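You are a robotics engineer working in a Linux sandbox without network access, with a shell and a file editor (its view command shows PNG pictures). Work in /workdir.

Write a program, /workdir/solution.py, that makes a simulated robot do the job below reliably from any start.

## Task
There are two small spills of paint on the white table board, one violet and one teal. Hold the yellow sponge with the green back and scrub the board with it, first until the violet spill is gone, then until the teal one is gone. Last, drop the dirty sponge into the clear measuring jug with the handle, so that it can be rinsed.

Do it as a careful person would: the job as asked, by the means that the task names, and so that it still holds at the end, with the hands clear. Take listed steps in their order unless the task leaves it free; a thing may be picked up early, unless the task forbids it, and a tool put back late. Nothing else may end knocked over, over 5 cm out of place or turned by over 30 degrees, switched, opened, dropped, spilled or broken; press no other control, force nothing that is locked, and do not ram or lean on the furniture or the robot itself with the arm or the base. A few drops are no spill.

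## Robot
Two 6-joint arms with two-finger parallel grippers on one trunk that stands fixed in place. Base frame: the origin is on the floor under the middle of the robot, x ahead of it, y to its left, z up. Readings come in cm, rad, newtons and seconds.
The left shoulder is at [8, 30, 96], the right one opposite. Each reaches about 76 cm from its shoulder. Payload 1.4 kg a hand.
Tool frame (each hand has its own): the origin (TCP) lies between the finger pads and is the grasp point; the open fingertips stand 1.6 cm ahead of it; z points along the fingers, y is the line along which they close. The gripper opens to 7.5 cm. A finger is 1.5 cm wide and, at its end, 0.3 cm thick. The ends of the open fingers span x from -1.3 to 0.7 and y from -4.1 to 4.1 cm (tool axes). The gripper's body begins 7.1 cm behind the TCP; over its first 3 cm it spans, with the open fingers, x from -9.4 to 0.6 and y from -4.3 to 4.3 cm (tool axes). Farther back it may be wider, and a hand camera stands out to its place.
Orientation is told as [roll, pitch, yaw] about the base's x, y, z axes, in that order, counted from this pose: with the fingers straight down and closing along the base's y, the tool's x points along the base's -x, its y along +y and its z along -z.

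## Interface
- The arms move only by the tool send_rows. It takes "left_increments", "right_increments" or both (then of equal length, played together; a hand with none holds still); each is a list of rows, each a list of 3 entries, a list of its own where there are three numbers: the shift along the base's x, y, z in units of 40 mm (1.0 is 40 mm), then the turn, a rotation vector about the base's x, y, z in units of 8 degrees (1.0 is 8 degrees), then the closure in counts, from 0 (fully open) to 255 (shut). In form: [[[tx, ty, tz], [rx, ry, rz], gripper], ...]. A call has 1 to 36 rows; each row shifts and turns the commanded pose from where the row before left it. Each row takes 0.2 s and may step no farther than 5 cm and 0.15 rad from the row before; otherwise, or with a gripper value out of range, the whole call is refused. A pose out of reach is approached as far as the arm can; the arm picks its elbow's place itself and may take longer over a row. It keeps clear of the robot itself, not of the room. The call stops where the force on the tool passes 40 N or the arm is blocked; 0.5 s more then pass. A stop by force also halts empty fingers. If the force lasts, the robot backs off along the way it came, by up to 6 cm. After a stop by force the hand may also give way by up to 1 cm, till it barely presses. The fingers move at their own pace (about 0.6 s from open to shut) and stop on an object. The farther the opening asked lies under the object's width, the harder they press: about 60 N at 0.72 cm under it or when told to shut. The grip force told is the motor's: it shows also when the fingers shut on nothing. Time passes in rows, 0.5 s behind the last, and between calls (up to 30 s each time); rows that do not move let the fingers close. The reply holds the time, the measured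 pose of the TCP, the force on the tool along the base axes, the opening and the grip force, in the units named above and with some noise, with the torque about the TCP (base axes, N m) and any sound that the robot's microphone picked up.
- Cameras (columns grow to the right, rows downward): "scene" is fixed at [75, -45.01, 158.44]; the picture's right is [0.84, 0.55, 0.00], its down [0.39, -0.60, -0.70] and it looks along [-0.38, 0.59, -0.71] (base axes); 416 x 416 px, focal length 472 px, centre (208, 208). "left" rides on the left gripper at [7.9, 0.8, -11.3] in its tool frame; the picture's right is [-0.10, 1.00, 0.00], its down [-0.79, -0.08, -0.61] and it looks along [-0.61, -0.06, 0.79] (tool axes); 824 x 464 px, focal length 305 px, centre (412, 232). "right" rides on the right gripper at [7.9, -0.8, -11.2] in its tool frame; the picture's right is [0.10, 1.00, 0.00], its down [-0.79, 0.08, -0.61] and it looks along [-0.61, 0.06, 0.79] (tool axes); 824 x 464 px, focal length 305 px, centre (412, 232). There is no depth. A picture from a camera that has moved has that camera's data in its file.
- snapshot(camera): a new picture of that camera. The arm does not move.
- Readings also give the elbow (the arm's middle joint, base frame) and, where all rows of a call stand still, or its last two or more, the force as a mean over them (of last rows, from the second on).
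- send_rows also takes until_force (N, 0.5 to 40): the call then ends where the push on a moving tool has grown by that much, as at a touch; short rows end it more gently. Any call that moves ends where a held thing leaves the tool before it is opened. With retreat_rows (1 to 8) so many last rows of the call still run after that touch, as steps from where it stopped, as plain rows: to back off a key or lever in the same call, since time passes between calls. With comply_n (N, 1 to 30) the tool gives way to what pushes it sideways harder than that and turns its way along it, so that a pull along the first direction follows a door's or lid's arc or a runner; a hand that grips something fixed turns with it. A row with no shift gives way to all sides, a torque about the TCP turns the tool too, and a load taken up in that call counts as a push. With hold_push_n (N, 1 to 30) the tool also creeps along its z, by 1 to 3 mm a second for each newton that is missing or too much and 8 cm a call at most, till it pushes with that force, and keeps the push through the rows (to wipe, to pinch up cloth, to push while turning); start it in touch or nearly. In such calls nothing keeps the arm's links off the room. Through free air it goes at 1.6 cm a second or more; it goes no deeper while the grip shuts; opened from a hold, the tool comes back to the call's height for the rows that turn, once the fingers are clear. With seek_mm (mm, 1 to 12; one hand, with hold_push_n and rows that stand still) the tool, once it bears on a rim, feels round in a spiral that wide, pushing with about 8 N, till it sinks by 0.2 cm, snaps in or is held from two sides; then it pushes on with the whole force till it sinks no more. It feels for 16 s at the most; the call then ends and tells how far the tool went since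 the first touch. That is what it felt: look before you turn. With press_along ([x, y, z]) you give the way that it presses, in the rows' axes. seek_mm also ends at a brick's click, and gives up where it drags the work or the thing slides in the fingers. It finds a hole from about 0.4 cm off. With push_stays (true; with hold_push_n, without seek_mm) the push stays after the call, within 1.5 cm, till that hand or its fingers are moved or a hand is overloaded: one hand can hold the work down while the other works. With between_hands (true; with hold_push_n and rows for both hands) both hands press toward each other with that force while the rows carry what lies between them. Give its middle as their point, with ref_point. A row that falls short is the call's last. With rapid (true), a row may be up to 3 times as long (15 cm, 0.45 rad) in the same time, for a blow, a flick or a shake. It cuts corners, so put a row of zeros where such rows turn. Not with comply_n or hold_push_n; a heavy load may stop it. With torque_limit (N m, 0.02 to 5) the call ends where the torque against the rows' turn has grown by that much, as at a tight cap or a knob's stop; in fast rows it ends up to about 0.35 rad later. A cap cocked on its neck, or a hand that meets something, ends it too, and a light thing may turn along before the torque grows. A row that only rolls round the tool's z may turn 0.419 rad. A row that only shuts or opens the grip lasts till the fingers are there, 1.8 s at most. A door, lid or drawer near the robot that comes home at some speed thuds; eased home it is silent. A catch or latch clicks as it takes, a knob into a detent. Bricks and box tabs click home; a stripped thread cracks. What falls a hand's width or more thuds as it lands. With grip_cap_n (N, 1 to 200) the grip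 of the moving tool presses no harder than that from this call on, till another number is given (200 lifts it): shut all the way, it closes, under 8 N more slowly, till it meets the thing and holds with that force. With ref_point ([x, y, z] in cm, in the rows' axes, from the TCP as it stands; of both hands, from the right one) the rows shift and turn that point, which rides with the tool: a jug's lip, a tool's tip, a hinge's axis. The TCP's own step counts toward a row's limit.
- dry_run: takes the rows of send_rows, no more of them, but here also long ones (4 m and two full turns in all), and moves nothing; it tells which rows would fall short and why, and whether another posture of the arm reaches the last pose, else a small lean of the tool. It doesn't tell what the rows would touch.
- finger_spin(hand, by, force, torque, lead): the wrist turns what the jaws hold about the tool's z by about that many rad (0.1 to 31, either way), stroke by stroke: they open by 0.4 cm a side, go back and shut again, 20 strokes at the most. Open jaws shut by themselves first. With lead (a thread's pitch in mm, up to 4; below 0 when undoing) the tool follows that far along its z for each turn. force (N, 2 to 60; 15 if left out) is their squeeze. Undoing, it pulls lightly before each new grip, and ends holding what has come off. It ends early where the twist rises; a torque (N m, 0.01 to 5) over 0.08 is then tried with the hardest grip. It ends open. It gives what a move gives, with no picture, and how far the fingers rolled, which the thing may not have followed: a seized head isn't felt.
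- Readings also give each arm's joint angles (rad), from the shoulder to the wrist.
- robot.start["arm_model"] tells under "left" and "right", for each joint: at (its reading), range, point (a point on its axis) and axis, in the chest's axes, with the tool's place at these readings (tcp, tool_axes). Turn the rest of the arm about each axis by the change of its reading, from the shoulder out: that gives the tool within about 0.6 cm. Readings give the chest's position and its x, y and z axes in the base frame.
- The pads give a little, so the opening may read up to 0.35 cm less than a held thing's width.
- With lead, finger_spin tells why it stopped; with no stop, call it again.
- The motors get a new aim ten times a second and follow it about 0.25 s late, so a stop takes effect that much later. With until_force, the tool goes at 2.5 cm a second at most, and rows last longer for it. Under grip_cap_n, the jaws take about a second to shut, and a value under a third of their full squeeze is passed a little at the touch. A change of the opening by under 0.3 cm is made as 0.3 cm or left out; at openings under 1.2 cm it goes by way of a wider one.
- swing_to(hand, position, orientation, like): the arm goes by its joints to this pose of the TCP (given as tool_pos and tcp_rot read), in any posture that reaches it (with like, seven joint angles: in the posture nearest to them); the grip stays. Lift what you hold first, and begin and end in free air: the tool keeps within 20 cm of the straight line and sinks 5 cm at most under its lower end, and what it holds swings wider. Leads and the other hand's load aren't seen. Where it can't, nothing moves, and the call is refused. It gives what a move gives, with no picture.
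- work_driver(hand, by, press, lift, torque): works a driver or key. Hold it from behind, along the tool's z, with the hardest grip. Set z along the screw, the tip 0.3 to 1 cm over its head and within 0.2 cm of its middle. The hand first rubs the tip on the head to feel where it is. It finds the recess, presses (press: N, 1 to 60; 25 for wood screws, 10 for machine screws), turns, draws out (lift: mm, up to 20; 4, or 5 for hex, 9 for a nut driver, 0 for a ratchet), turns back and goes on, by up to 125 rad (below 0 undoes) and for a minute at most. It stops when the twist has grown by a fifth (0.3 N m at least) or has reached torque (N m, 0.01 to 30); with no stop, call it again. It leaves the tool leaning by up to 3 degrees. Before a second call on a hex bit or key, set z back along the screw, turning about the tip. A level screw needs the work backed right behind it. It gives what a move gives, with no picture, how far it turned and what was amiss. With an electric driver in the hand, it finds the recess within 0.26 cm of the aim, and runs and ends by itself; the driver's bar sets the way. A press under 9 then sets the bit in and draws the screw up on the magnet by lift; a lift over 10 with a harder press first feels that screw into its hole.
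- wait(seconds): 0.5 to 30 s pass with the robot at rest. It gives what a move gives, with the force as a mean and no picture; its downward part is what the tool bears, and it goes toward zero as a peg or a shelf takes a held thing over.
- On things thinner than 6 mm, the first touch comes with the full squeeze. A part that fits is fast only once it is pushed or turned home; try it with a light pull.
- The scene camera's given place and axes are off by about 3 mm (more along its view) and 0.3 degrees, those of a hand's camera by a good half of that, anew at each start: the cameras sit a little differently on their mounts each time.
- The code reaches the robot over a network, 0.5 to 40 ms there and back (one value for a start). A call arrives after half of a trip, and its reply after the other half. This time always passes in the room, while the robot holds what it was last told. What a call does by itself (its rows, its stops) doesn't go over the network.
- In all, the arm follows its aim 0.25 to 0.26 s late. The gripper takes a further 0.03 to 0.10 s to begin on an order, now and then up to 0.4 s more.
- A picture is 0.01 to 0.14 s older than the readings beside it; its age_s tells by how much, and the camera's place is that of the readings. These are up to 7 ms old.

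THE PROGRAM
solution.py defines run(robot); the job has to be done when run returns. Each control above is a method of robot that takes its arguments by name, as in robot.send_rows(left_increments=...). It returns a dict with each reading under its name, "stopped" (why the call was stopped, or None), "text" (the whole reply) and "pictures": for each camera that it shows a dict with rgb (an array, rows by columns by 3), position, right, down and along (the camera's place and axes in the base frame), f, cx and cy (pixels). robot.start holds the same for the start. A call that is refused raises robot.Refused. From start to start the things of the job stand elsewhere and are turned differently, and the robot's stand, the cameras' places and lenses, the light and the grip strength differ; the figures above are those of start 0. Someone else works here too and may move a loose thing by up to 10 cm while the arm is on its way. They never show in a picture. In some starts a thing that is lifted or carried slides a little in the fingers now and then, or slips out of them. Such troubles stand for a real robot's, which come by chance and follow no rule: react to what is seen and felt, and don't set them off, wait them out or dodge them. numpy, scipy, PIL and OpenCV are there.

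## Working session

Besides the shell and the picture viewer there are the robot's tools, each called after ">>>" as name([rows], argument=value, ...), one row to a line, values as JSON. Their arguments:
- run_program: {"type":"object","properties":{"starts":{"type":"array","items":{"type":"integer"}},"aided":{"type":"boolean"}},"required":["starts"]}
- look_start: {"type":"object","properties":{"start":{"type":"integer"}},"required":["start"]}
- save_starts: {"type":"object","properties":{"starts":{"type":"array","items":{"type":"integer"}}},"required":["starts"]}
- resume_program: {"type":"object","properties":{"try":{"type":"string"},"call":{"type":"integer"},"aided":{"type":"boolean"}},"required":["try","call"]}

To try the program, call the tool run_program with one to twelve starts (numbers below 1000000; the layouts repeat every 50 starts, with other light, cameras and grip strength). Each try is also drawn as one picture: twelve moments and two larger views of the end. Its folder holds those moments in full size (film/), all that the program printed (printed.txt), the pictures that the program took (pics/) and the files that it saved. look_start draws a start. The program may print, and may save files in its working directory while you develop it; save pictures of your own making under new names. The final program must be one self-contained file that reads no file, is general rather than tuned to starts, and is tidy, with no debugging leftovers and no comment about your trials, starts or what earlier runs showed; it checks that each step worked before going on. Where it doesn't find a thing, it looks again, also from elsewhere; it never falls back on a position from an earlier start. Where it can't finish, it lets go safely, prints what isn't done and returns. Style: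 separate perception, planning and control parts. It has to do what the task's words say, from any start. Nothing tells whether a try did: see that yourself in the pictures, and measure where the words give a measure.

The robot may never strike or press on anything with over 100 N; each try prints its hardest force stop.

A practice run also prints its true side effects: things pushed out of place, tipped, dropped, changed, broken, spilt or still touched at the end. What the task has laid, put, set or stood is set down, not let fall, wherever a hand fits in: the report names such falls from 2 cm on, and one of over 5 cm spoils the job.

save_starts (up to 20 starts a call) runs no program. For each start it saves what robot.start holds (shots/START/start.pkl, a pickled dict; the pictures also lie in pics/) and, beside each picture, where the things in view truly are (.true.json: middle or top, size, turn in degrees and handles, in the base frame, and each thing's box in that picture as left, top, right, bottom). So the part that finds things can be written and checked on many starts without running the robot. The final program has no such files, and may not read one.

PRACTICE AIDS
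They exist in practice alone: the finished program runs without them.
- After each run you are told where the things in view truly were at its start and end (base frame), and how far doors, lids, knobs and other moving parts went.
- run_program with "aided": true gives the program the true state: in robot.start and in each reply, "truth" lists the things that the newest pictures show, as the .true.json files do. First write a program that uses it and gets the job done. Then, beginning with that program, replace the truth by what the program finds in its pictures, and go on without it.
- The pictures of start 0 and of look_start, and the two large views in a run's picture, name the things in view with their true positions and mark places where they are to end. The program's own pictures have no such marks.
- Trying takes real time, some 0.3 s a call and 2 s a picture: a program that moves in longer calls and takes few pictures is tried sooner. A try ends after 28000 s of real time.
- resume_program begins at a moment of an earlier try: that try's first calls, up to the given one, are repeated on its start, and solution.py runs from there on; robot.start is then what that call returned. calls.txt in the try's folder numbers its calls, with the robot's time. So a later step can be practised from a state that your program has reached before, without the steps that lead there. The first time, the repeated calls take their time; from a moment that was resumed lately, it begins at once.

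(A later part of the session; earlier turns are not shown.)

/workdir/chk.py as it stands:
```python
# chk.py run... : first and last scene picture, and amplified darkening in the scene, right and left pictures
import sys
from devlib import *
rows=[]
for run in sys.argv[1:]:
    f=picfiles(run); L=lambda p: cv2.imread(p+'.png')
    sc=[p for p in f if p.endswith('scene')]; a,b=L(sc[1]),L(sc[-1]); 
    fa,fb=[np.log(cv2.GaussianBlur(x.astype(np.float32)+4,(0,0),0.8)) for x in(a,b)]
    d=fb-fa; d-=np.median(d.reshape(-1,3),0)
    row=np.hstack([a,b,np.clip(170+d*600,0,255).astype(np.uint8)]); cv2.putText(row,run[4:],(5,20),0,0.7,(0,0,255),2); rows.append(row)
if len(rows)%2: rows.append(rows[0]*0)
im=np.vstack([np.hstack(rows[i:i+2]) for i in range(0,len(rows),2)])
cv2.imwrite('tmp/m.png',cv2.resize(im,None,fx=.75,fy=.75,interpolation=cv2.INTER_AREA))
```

View /workdir/tmp/m2.png

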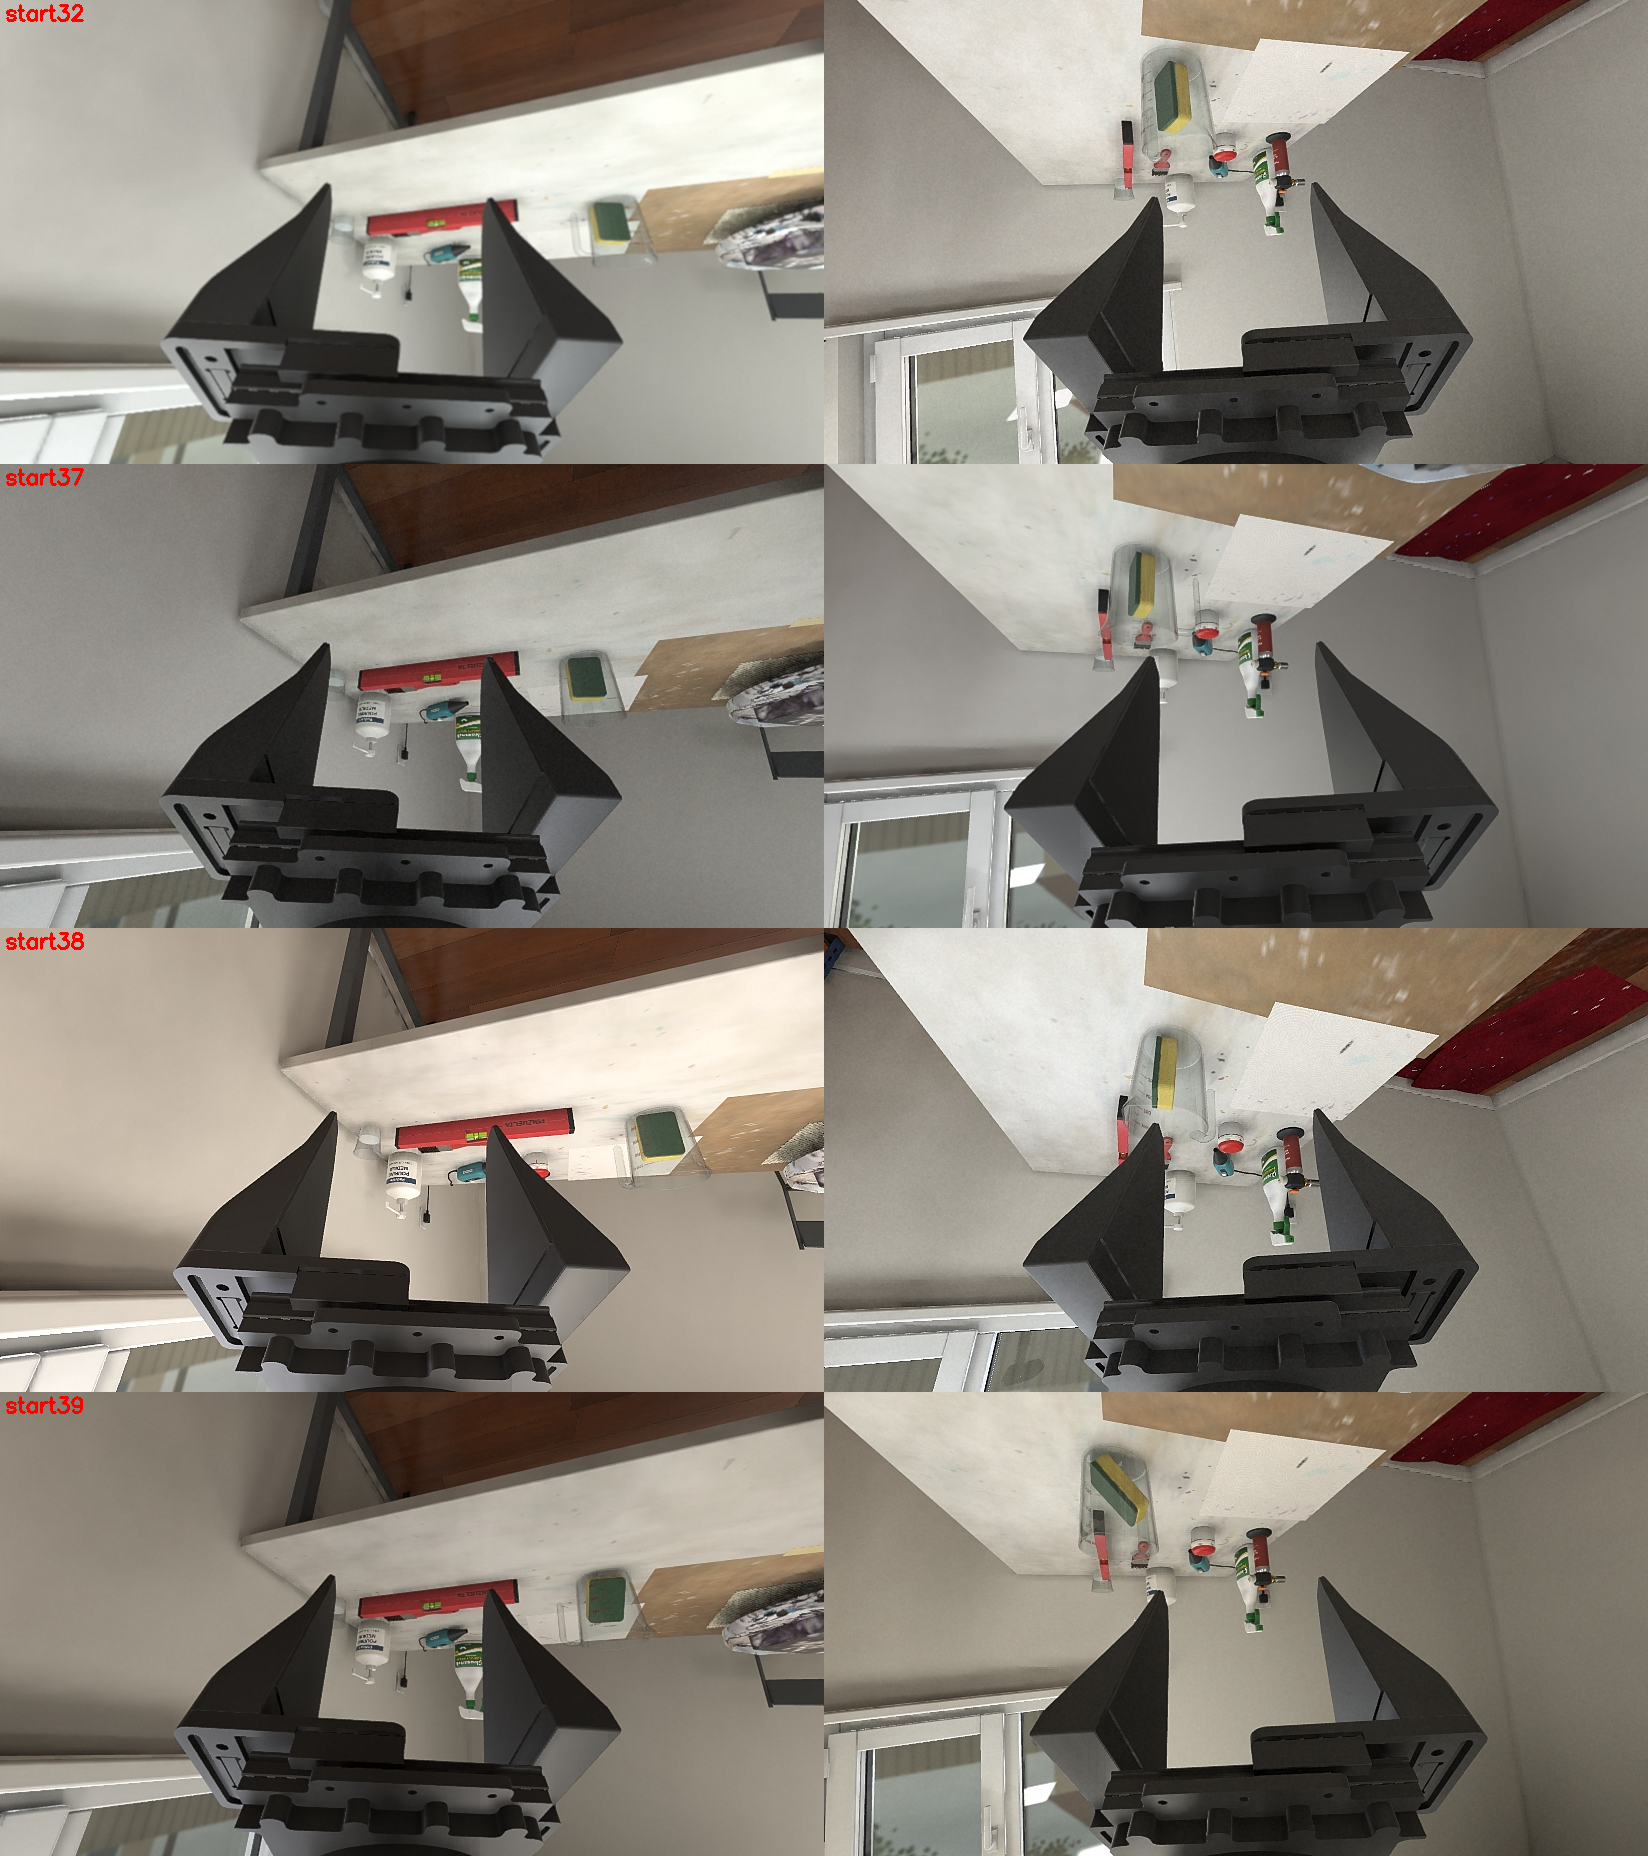

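View /workdir/runs/032_start32/film.png

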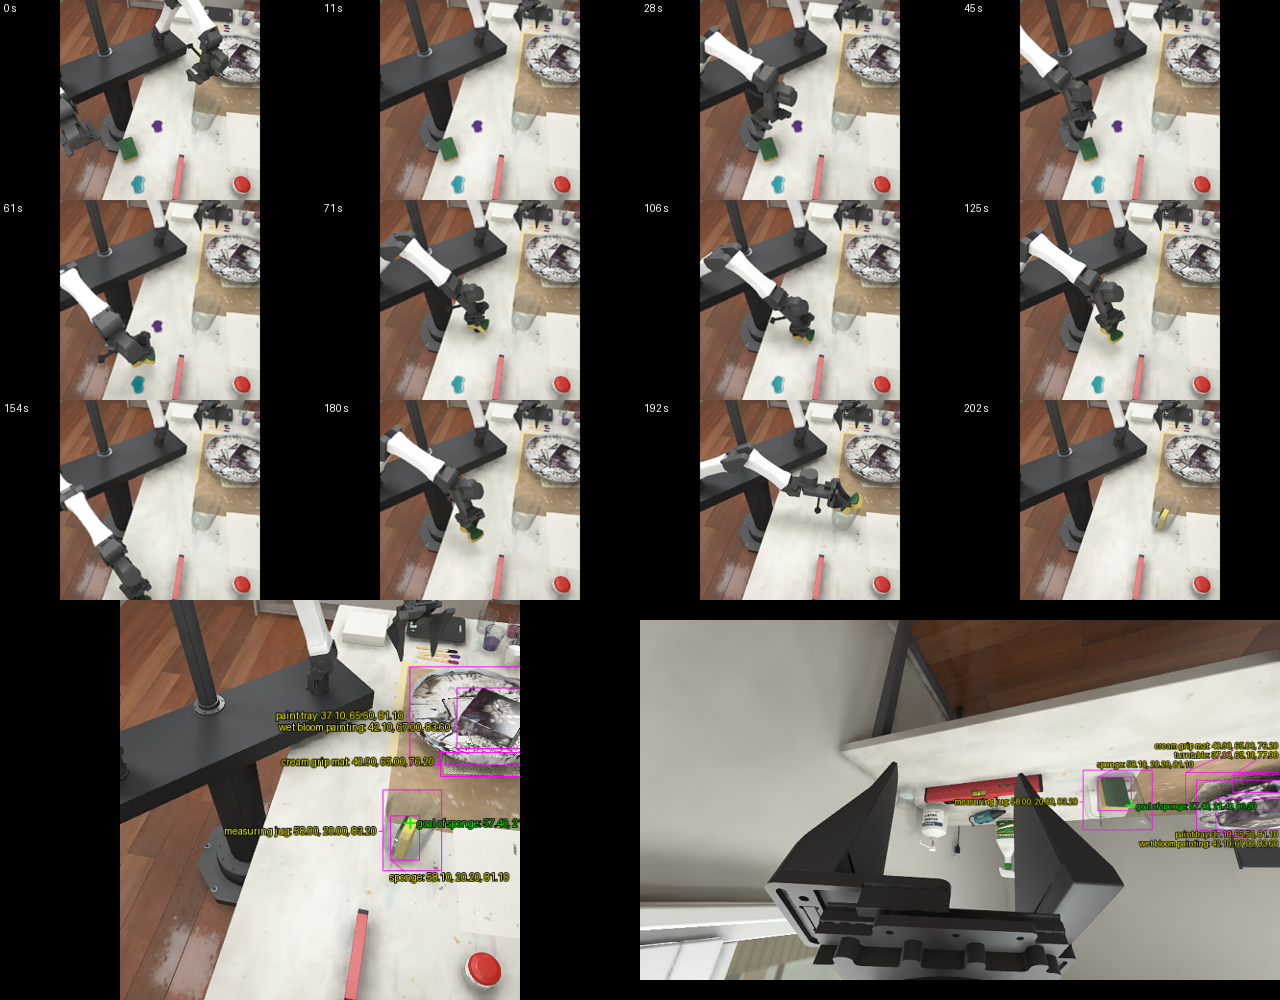

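>>> run_program(starts=[40,41,42,43,44,45,46,47,48,49])

```text
start 40: the program ran to its end; ended at 356 s after 231 calls; force stops 1, the hardest at 40 N; side effects: none; picture: runs/033_start40/film.png
truly, at the start (base frame, cm): sponge middle [57.4, -11.9, 77.6]; measuring jug middle [62.4, 18.5, 83.2], turned 104.0 degrees; paint tray middle [37.1, 65.5, 81.1], turned to 0.0 degrees (shut 0.0, open 360.0); cream grip mat middle [40.9, 65.0, 76.2], turned -35.0 degrees; wet bloom painting middle [42.1, 67.0, 83.6], turned -70.0 degrees; paper towel middle [79.4, 37.6, 76.0], its own corners [[59.7, 36.0, 76.1], [80.9, 17.9, 76.0], [99.0, 39.1, 76.0], [77.8, 57.2, 76.1]], 100% lying open
truly, at the end (base frame, cm): sponge middle [62.5, 16.4, 81.1]; measuring jug middle [62.4, 18.5, 83.2], turned 104.0 degrees; paint tray middle [37.1, 65.5, 81.1], turned to 0.0 degrees (shut 0.0, open 360.0); wet bloom painting middle [42.1, 67.0, 83.6], turned -70.0 degrees; turntable middle [37.0, 65.1, 77.9], turned -45.0 degrees; cream grip mat middle [40.9, 65.0, 76.2], turned -35.0 degrees
truly, parts that move: paint tray turns from 0 (shut) to 360 (open) degrees: 0 at the start, 0 to 0 on the way, 0 at the end; dial turns from 0 (shut) to 355 (open) degrees: 0 at the start, 0 to 0 on the way, 0 at the end; medium pump slides from 0 (shut) to 13 (open) mm: -0 at the start, -0 to -0 on the way, -0 at the end; gas knob of the torch turns from 0 (shut) to 90 (open) degrees: 0 at the start, 0 to 0 on the way, 0 at the end; spray cleaner trigger turns from 0 (shut) to 20 (open) degrees: -0 at the start, -0 to -0 on the way, -0 at the end; igniter of the torch slides from 0 (shut) to 4 (open) mm: -0 at the start, -0 to -0 on the way, -0 at the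 end
Setback: the right arm stopped in row 18 (right hand): the force on the tool passed its limit at 40 N (the readings are from after the stop); the commanded pose is now the measured one
Both spills are gone and the sponge is in the jug.

start 41: the program ran to its end; ended at 200 s after 131 calls; force stops 0; side effects: none; picture: runs/033_start41/film.png
truly, at the start (base frame, cm): sponge middle [50.5, -10.7, 77.6]; measuring jug middle [60.8, 16.1, 83.2], turned -46.0 degrees; paper towel middle [72.3, 37.6, 76.0], its own corners [[52.6, 36.0, 76.1], [73.9, 17.9, 76.0], [92.0, 39.1, 76.0], [70.8, 57.2, 76.1]], 100% lying open; paint tray middle [30.0, 65.5, 81.1], turned to 0.0 degrees (shut 0.0, open 360.0); cream grip mat middle [33.8, 65.0, 76.2], turned -35.0 degrees; wet bloom painting middle [35.0, 67.0, 83.6], turned -70.0 degrees; spirit level middle [73.9, -12.4, 78.6], turned -45.0 degrees
truly, at the end (base frame, cm): sponge middle [60.0, 17.5, 81.1]; measuring jug middle [60.8, 16.1, 83.2], turned -46.0 degrees; wet bloom painting middle [35.0, 67.0, 83.6], turned -70.0 degrees; paint tray middle [30.0, 65.5, 81.1], turned to 0.0 degrees (shut 0.0, open 360.0); turntable middle [29.9, 65.1, 77.9], turned -45.0 degrees; cream grip mat middle [33.8, 65.0, 76.2], turned -35.0 degrees
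truly, parts that move: paint tray turns from 0 (shut) to 360 (open) degrees: 0 at the start, 0 to 0 on the way, 0 at the end; dial turns from 0 (shut) to 355 (open) degrees: 0 at the start, 0 to 0 on the way, 0 at the end; medium pump slides from 0 (shut) to 13 (open) mm: -0 at the start, -0 to -0 on the way, -0 at the end; gas knob of the torch turns from 0 (shut) to 90 (open) degrees: 0 at the start, 0 to 0 on the way, 0 at the end; igniter of the torch slides from 0 (shut) to 4 (open) mm: -0 at the start, -0 to -0 on the way, -0 at the end; spray cleaner trigger turns from 0 (shut) to 20 (open) degrees: -0 at the start, -0 to -0 on the way, -0 at the end
Both spills are gone and the sponge is in the jug.

start 42: the program ran to its end; ended at 204 s after 134 calls; force stops 0; side effects: none; picture: runs/033_start42/film.png
truly, at the start (base frame, cm): sponge middle [43.1, -7.8, 77.6]; measuring jug middle [53.9, 19.0, 83.2], turned 62.0 degrees; paper towel middle [68.8, 41.1, 76.0], its own corners [[49.1, 39.6, 76.1], [70.3, 21.4, 76.0], [88.4, 42.7, 76.0], [67.2, 60.8, 76.1]], 100% lying open; spirit level middle [70.4, -8.8, 78.6], turned -45.0 degrees; cream grip mat middle [30.3, 68.5, 76.2], turned -35.0 degrees; dial middle [78.5, 17.7, 80.8], turned to 0.0 degrees (shut 0.0, open 355.0); paint tray middle [26.5, 69.0, 81.1], turned to 0.0 degrees (shut 0.0, open 360.0); timer middle [78.5, 17.7, 77.7], turned -45.0 degrees
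truly, at the end (base frame, cm): sponge middle [53.4, 17.8, 80.9]; measuring jug middle [53.9, 19.0, 83.2], turned 62.0 degrees; wet bloom painting middle [31.5, 70.6, 83.6], turned -70.0 degrees; paint tray middle [26.5, 69.0, 81.1], turned to 0.0 degrees (shut 0.0, open 360.0); cream grip mat middle [30.3, 68.5, 76.2], turned -35.0 degrees
truly, parts that move: dial turns from 0 (shut) to 355 (open) degrees: 0 at the start, 0 to 0 on the way, 0 at the end; paint tray turns from 0 (shut) to 360 (open) degrees: 0 at the start, 0 to 0 on the way, 0 at the end; medium pump slides from 0 (shut) to 13 (open) mm: -0 at the start, -0 to -0 on the way, -0 at the end; gas knob of the torch turns from 0 (shut) to 90 (open) degrees: 0 at the start, 0 to 0 on the way, 0 at the end; igniter of the torch slides from 0 (shut) to 4 (open) mm: -0 at the start, -0 to -0 on the way, -0 at the end; spray cleaner trigger turns from 0 (shut) to 20 (open) degrees: -0 at the start, -0 to -0 on the way, -0 at the end
Both spills are gone and the sponge is in the jug.

start 43: the program ran to its end; ended at 203 s after 138 calls; force stops 0; side effects: none; picture: runs/033_start43/film.png
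truly, at the start (base frame, cm): sponge middle [46.7, -11.2, 77.6]; measuring jug middle [53.6, 20.8, 83.2], turned 61.0 degrees; paper towel middle [72.3, 37.6, 76.0], its own corners [[52.6, 36.0, 76.1], [73.9, 17.9, 76.0], [92.0, 39.1, 76.0], [70.8, 57.2, 76.1]], 100% lying open; paint tray middle [30.0, 65.5, 81.1], turned to 0.0 degrees (shut 0.0, open 360.0); cream grip mat middle [33.8, 65.0, 76.2], turned -35.0 degrees; wet bloom painting middle [35.0, 67.0, 83.6], turned -70.0 degrees; spirit level middle [73.9, -12.4, 78.6], turned -45.0 degrees
truly, at the end (base frame, cm): sponge middle [53.1, 19.9, 81.0]; measuring jug middle [53.6, 20.8, 83.2], turned 61.0 degrees; wet bloom painting middle [35.0, 67.0, 83.6], turned -70.0 degrees; paint tray middle [30.0, 65.5, 81.1], turned to 0.0 degrees (shut 0.0, open 360.0); cream grip mat middle [33.8, 65.0, 76.2], turned -35.0 degrees
truly, parts that move: paint tray turns from 0 (shut) to 360 (open) degrees: 0 at the start, 0 to 0 on the way, 0 at the end; dial turns from 0 (shut) to 355 (open) degrees: 0 at the start, 0 to 0 on the way, 0 at the end; medium pump slides from 0 (shut) to 13 (open) mm: -0 at the start, -0 to -0 on the way, -0 at the end; gas knob of the torch turns from 0 (shut) to 90 (open) degrees: 0 at the start, 0 to 0 on the way, 0 at the end; igniter of the torch slides from 0 (shut) to 4 (open) mm: -0 at the start, -0 to -0 on the way, -0 at the end
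Both spills are gone and the sponge is in the jug.

start 44: the program ran to its end; ended at 212 s after 135 calls; force stops 0; side effects: none; picture: runs/033_start44/film.png
truly, at the start (base frame, cm): sponge middle [46.9, -9.4, 77.6]; measuring jug middle [52.1, 21.8, 83.2], turned -131.0 degrees; paper towel middle [75.8, 41.1, 76.0], its own corners [[56.2, 39.6, 76.1], [77.4, 21.4, 76.0], [95.5, 42.7, 76.0], [74.3, 60.8, 76.1]], 100% lying open; paint tray middle [33.6, 69.0, 81.1], turned to 0.0 degrees (shut 0.0, open 360.0); cream grip mat middle [37.3, 68.5, 76.2], turned -35.0 degrees; wet bloom painting middle [38.5, 70.6, 83.6], turned -70.0 degrees; spirit level middle [77.4, -8.8, 78.6], turned -45.0 degrees
truly, at the end (base frame, cm): sponge middle [52.6, 22.0, 81.1]; measuring jug middle [52.1, 21.8, 83.2], turned -131.0 degrees; paint tray middle [33.6, 69.0, 81.1], turned to 0.0 degrees (shut 0.0, open 360.0); wet bloom painting middle [38.5, 70.6, 83.6], turned -70.0 degrees; turntable middle [33.4, 68.7, 77.9], turned -45.0 degrees; cream grip mat middle [37.3, 68.5, 76.2], turned -35.0 degrees
truly, parts that move: paint tray turns from 0 (shut) to 360 (open) degrees: 0 at the start, 0 to 0 on the way, 0 at the end; dial turns from 0 (shut) to 355 (open) degrees: 0 at the start, 0 to 0 on the way, 0 at the end; medium pump slides from 0 (shut) to 13 (open) mm: -0 at the start, -0 to -0 on the way, -0 at the end; gas knob of the torch turns from 0 (shut) to 90 (open) degrees: 0 at the start, 0 to 0 on the way, 0 at the end; igniter of the torch slides from 0 (shut) to 4 (open) mm: -0 at the start, -0 to -0 on the way, -0 at the end
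Both spills are gone and the sponge is in the jug.

start 45: the program ran to its end; ended at 198 s after 128 calls; force stops 0; side effects: none; picture: runs/033_start45/film.png
truly, at the start (base frame, cm): sponge middle [32.2, -1.2, 77.6]; measuring jug middle [60.8, 10.4, 83.2], turned 18.0 degrees; spirit level middle [53.5, -21.0, 78.6], turned -90.0 degrees; cup of varnish middle [52.0, -48.0, 79.6], turned -90.0 degrees; flat brush middle [64.0, -28.0, 76.8], turned -90.0 degrees; jug of pouring medium middle [72.0, -46.0, 83.3], turned -90.0 degrees; blower switch middle [82.0, -26.9, 81.4], slid to 0.0 (shut 0.0, open 1.4); paint blower middle [80.5, -24.1, 78.5], turned -62.0 degrees; dial middle [78.0, -8.0, 80.8], turned to 0.0 degrees (shut 0.0, open 355.0)
truly, at the end (base frame, cm): sponge middle [59.9, 9.1, 81.1]; measuring jug middle [60.8, 10.4, 83.2], turned 18.0 degrees; cup of varnish middle [52.0, -48.0, 79.6], turned -90.0 degrees; medium pump middle [70.1, -46.0, 93.9], slid to -0.0 (shut 0.0, open 1.3); spirit level middle [53.5, -21.0, 78.6], turned -90.0 degrees
truly, parts that move: blower switch slides from 0 (shut) to 14 (open) mm: 0 at the start, 0 to 0 on the way, 0 at the end; dial turns from 0 (shut) to 355 (open) degrees: 0 at the start, 0 to 0 on the way, 0 at the end; medium pump slides from 0 (shut) to 13 (open) mm: -0 at the start, -0 to -0 on the way, -0 at the end; gas knob of the torch turns from 0 (shut) to 90 (open) degrees: 0 at the start, 0 to 0 on the way, 0 at the end; spray cleaner trigger turns from 0 (shut) to 20 (open) degrees: -0 at the start, -0 to -0 on the way, -0 at the end; igniter of the torch slides from 0 (shut) to 4 (open) mm: -0 at the start, -0 to -0 on the way, -0 at the end
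Both spills are gone and the sponge is in the jug.

start 46: the program ran to its end; ended at 198 s after 127 calls; force stops 0; side effects: none; picture: runs/033_start46/film.png
truly, at the start (base frame, cm): sponge middle [47.2, -10.6, 77.6]; measuring jug middle [58.3, 22.7, 83.2], turned -57.0 degrees; paper towel middle [75.8, 41.1, 76.0], its own corners [[56.2, 39.6, 76.1], [77.4, 21.4, 76.0], [95.5, 42.7, 76.0], [74.3, 60.8, 76.1]], 100% lying open; paint tray middle [33.6, 69.0, 81.1], turned to 0.0 degrees (shut 0.0, open 360.0); cream grip mat middle [37.3, 68.5, 76.2], turned -35.0 degrees; spirit level middle [77.4, -8.8, 78.6], turned -45.0 degrees
truly, at the end (base frame, cm): sponge middle [56.2, 23.0, 81.1]; measuring jug middle [58.3, 22.7, 83.2], turned -57.0 degrees; paint tray middle [33.6, 69.0, 81.1], turned to 0.0 degrees (shut 0.0, open 360.0); wet bloom painting middle [38.5, 70.6, 83.6], turned -70.0 degrees; turntable middle [33.4, 68.7, 77.9], turned -45.0 degrees; cream grip mat middle [37.3, 68.5, 76.2], turned -35.0 degrees
truly, parts that move: paint tray turns from 0 (shut) to 360 (open) degrees: 0 at the start, 0 to 0 on the way, 0 at the end; dial turns from 0 (shut) to 355 (open) degrees: 0 at the start, 0 to 0 on the way, 0 at the end; medium pump slides from 0 (shut) to 13 (open) mm: -0 at the start, -0 to -0 on the way, -0 at the end; gas knob of the torch turns from 0 (shut) to 90 (open) degrees: 0 at the start, 0 to 0 on the way, 0 at the end; igniter of the torch slides from 0 (shut) to 4 (open) mm: -0 at the start, -0 to -0 on the way, -0 at the end
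Both spills are gone and the sponge is in the jug.

start 47: the program ran to its end; ended at 204 s after 134 calls; force stops 0; side effects: none; picture: runs/033_start47/film.png
truly, at the start (base frame, cm): sponge middle [44.1, -6.7, 77.6]; measuring jug middle [59.2, 18.0, 83.2], turned 117.0 degrees; paint tray middle [33.6, 69.0, 81.1], turned to 0.0 degrees (shut 0.0, open 360.0); paper towel middle [75.8, 41.1, 76.0], its own corners [[56.2, 39.6, 76.1], [77.4, 21.4, 76.0], [95.5, 42.7, 76.0], [74.3, 60.8, 76.1]], 100% lying open; cream grip mat middle [37.3, 68.5, 76.2], turned -35.0 degrees; spirit level middle [77.4, -8.8, 78.6], turned -45.0 degrees
truly, at the end (base frame, cm): sponge middle [60.3, 17.1, 81.1]; measuring jug middle [59.2, 18.0, 83.2], turned 117.0 degrees; paint tray middle [33.6, 69.0, 81.1], turned to 0.0 degrees (shut 0.0, open 360.0); wet bloom painting middle [38.5, 70.6, 83.6], turned -70.0 degrees; cream grip mat middle [37.3, 68.5, 76.2], turned -35.0 degrees
truly, parts that move: paint tray turns from 0 (shut) to 360 (open) degrees: 0 at the start, 0 to 0 on the way, 0 at the end; dial turns from 0 (shut) to 355 (open) degrees: 0 at the start, 0 to 0 on the way, 0 at the end; medium pump slides from 0 (shut) to 13 (open) mm: -0 at the start, -0 to -0 on the way, -0 at the end; gas knob of the torch turns from 0 (shut) to 90 (open) degrees: 0 at the start, 0 to 0 on the way, 0 at the end; igniter of the torch slides from 0 (shut) to 4 (open) mm: -0 at the start, -0 to -0 on the way, -0 at the end; spray cleaner trigger turns from 0 (shut) to 20 (open) degrees: -0 at the start, -0 to -0 on the way, -0 at the end
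Both spills are gone and the sponge is in the jug.

start 48: the program ran to its end; ended at 208 s after 134 calls; force stops 0; side effects: none; picture: runs/033_start48/film.png
truly, at the start (base frame, cm): sponge middle [47.0, -11.3, 77.6]; measuring jug middle [53.4, 22.6, 83.2], turned 71.0 degrees; paper towel middle [75.8, 41.1, 76.0], its own corners [[56.2, 39.6, 76.1], [77.4, 21.4, 76.0], [95.5, 42.7, 76.0], [74.3, 60.8, 76.1]], 100% lying open; paint tray middle [33.6, 69.0, 81.1], turned to 0.0 degrees (shut 0.0, open 360.0); cream grip mat middle [37.3, 68.5, 76.2], turned -35.0 degrees; spirit level middle [77.4, -8.8, 78.6], turned -45.0 degrees
truly, at the end (base frame, cm): sponge middle [52.0, 21.1, 81.1]; measuring jug middle [53.4, 22.6, 83.2], turned 71.0 degrees; paint tray middle [33.6, 69.0, 81.1], turned to 0.0 degrees (shut 0.0, open 360.0); wet bloom painting middle [38.5, 70.6, 83.6], turned -70.0 degrees; turntable middle [33.4, 68.7, 77.9], turned -45.0 degrees; cream grip mat middle [37.3, 68.5, 76.2], turned -35.0 degrees
truly, parts that move: paint tray turns from 0 (shut) to 360 (open) degrees: 0 at the start, 0 to 0 on the way, 0 at the end; dial turns from 0 (shut) to 355 (open) degrees: 0 at the start, 0 to 0 on the way, 0 at the end; medium pump slides from 0 (shut) to 13 (open) mm: -0 at the start, -0 to -0 on the way, -0 at the end; gas knob of the torch turns from 0 (shut) to 90 (open) degrees: 0 at the start, 0 to 0 on the way, 0 at the end; igniter of the torch slides from 0 (shut) to 4 (open) mm: -0 at the start, -0 to -0 on the way, -0 at the end
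Both spills are gone and the sponge is in the jug.

start 49: the program ran to its end; ended at 265 s after 169 calls; force stops 0; side effects: none; picture: runs/033_start49/film.png
truly, at the start (base frame, cm): sponge middle [43.0, -5.5, 77.6]; measuring jug middle [53.6, 22.2, 83.2], turned 42.0 degrees; paper towel middle [68.8, 41.1, 76.0], its own corners [[49.1, 39.6, 76.1], [70.3, 21.4, 76.0], [88.4, 42.7, 76.0], [67.2, 60.8, 76.1]], 100% lying open; spirit level middle [70.4, -8.8, 78.6], turned -45.0 degrees; dial middle [78.5, 17.7, 80.8], turned to 0.0 degrees (shut 0.0, open 355.0); cream grip mat middle [30.3, 68.5, 76.2], turned -35.0 degrees; timer middle [78.5, 17.7, 77.7], turned -45.0 degrees; paint tray middle [26.5, 69.0, 81.1], turned to 0.0 degrees (shut 0.0, open 360.0)
truly, at the end (base frame, cm): sponge middle [52.4, 21.3, 81.1]; measuring jug middle [53.6, 22.2, 83.2], turned 42.0 degrees; wet bloom painting middle [31.5, 70.6, 83.6], turned -70.0 degrees; paint tray middle [26.5, 69.0, 81.1], turned to 0.0 degrees (shut 0.0, open 360.0); cream grip mat middle [30.3, 68.5, 76.2], turned -35.0 degrees
truly, parts that move: dial turns from 0 (shut) to 355 (open) degrees: 0 at the start, 0 to 0 on the way, 0 at the end; paint tray turns from 0 (shut) to 360 (open) degrees: 0 at the start, 0 to 0 on the way, 0 at the end; medium pump slides from 0 (shut) to 13 (open) mm: -0 at the start, -0 to -0 on the way, -0 at the end; gas knob of the torch turns from 0 (shut) to 90 (open) degrees: 0 at the start, 0 to 0 on the way, 0 at the end; igniter of the torch slides from 0 (shut) to 4 (open) mm: -0 at the start, -0 to -0 on the way, -0 at the end; spray cleaner trigger turns from 0 (shut) to 20 (open) degrees: -0 at the start,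 -0 to -0 on the way, -0 at the end
Both spills are gone and the sponge is in the jug.
```

```bash
cd /workdir; python3 chk.py $(for s in 40 41 42 43 44 45 46 47; do echo 033_start$s; done) 2>&1 | tail -3; cp tmp/m.png tmp/m_a.png; python3 chk.py 033_start48 033_start49; cp tmp/m.png tmp/m_b.png; ls runs/033_start40/pics/*.png | xargs -n1 basename | tr '\n' ' '; echo; awk '{printf "%s:%s:%s ", $1,$2,substr($4,1,2)}' runs/033_start40/calls.txt; ls runs/033_start40/film
```

```text
000_left.png 000_right.png 000_scene.png 001_scene.png 008_scene.png 009_right.png 010_left.png 013_right.png 015_right.png 018_right.png 020_right.png 022_right.png 025_right.png 027_right.png 030_scene.png 031_right.png 032_left.png 035_scene.png 036_left.png 038_right.png 040_right.png 046_right.png 048_right.png 054_right.png 060_right.png 063_right.png 068_right.png 069_scene.png 070_left.png 072_right.png 073_scene.png 074_left.png 106_right.png 107_scene.png 108_left.png 110_right.png 111_scene.png 112_left.png 147_scene.png 148_right.png 149_left.png 151_scene.png 152_left.png 154_right.png 157_right.png 162_right.png 167_right.png 170_right.png 173_right.png 175_right.png 176_scene.png 177_left.png 205_right.png 206_scene.png 207_left.png 210_right.png 211_scene.png 212_left.png 214_right.png 215_scene.png 216_left.png 242_right.png 243_scene.png 244_left.png 246_right.png 247_scene.png 248_left.png 251_right.png 252_scene.png 253_left.png 256_scene.png 257_left.png 261_scene.png 262_right.png 263_left.png 
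1:0.0:sn 2:3.0:se 3:5.3:se 4:8.2:se 5:10.9:se 6:11.0:sn 7:11.0:sn 8:11.0:sn 9:17.6:se 10:17.6:sn 11:20.5:se 12:20.5:sn 13:22.9:se 14:22.9:sn 15:25.2:se 16:25.2:sn 17:27.5:se 18:27.5:sn 19:29.9:se 20:29.9:sn 21:32.6:se 22:32.6:sn 23:37.0:se 24:37.0:sn 25:37.0:sn 26:37.0:sn 27:44.1:se 28:44.1:sn 29:44.2:sn 30:45.3:se 31:45.3:sn 32:46.9:se 33:46.9:sn 34:48.3:se 35:49.2:se 36:50.1:se 37:51.0:se 38:51.0:sn 39:52.0:se 40:52.0:sn 41:53.4:se 42:54.5:se 43:55.4:se 44:56.3:se 45:56.3:sn 46:57.5:se 47:58.4:se 48:59.3:se 49:60.2:se 50:60.2:sn 51:61.8:se 52:63.7:se 53:63.7:sn 54:68.7:se 55:69.8:se 56:71.0:se 57:71.0:sn 58:71.0:sn 59:71.1:sn 60:73.8:se 61:73.8:sn 62:73.8:sn 63:73.9:sn 64:75.6:se 65:76.7:se 66:78.1:se 67:78.8:se 68:79.5:se 69:80.2:se 70:80.9:se 71:81.6:se 72:82.4:se 73:83.1:se 74:83.8:se 75:88.1:se 76:92.4:se 77:96.8:se 78:101.1:se 79:105.4:se 80:109.7:se 81:114.1:se 82:118.4:se 83:122.7:se 84:124.6:se 85:127.3:se 86:128.4:se 87:129.6:se 88:129.6:sn 89:129.6:sn 90:129.6:sn 91:133.1:se 92:133.2:sn 93:133.2:sn 94:133.2:sn 95:135.2:se 96:136.7:se 97:137.4:se 98:138.2:se 99:138.9:se 100:139.6:se 101:140.3:se 102:141.0:se 103:141.7:se 104:146.1:se 105:150.4:se 106:154.7:se 107:159.0:se 108:163.3:se 109:167.7:se 110:171.7:se 111:176.4:se 112:177.9:se 113:179.4:se 114:180.1:se 115:180.8:se 116:181.6:se 117:182.3:se 118:183.0:se 119:183.7:se 120:185.9:se 121:187.8:se 122:192.4:se 123:192.5:sn 124:192.5:sn 125:192.5:sn 126:198.5:se 127:198.5:sn 128:198.5:sn 129:199.9:se 130:199.9:sn 131:201.3:se 132:202.2:se 133:202.2:sn 134:203.6:se 135:204.5:se 136:205.4:se 137:206.3:se 138:206.4:sn 139:207.7:se 140:208.6:se 141:209.6:se 142:209.6:sn 143:210.8:se 144:211.7:se 145:211.7:sn 146:213.7:se 147:215.6:se 148:215.6:sn 149:218.4:se 150:218.4:sn 151:218.5:sn 152:218.5:sn 153:220.3:se 154:221.4:se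 155:222.8:se 156:223.5:se 157:224.2:se 158:224.9:se 159:225.6:se 160:226.3:se 161:227.1:se 162:227.8:se 163:228.5:se 164:232.8:se 165:237.1:se 166:241.4:se 167:245.8:se 168:250.1:se 169:254.4:se 170:258.8:se 171:263.1:se 172:267.4:se 173:269.3:se 174:272.2:se 175:273.4:se 176:273.4:sn 177:273.4:sn 178:273.4:sn 179:276.9:se 180:278.0:se 181:278.0:sn 182:278.1:sn 183:278.1:sn 184:280.9:se 185:280.9:sn 186:280.9:sn 187:280.9:sn 188:282.9:se 189:283.8:se 190:285.4:se 191:286.1:se 192:286.8:se 193:287.5:se 194:288.2:se 195:288.9:se 196:289.7:se 197:290.4:se 198:294.7:se 199:299.0:se 200:303.4:se 201:307.7:se 202:312.0:se 203:316.3:se 204:320.6:se 205:325.0:se 206:329.3:se 207:331.2:se 208:333.9:se 209:335.0:se 210:335.0:sn 211:335.1:sn 212:335.1:sn 213:339.0:se 214:339.0:sn 215:339.1:sn 216:339.1:sn 217:341.6:se 218:342.6:se 219:342.6:sn 220:342.6:sn 221:342.6:sn 222:344.4:se 223:345.3:se 224:345.3:sn 225:345.3:sn 226:347.3:se 227:349.6:se 228:355.5:se 229:355.5:sn 230:355.6:sn 231:355.6:sn 00_0s.png
01_23s.png
02_44s.png
03_71s.png
04_97s.png
05_133s.png
06_168s.png
07_218s.png
08_273s.png
09_334s.png
10_343s.png
11_356s.png
```

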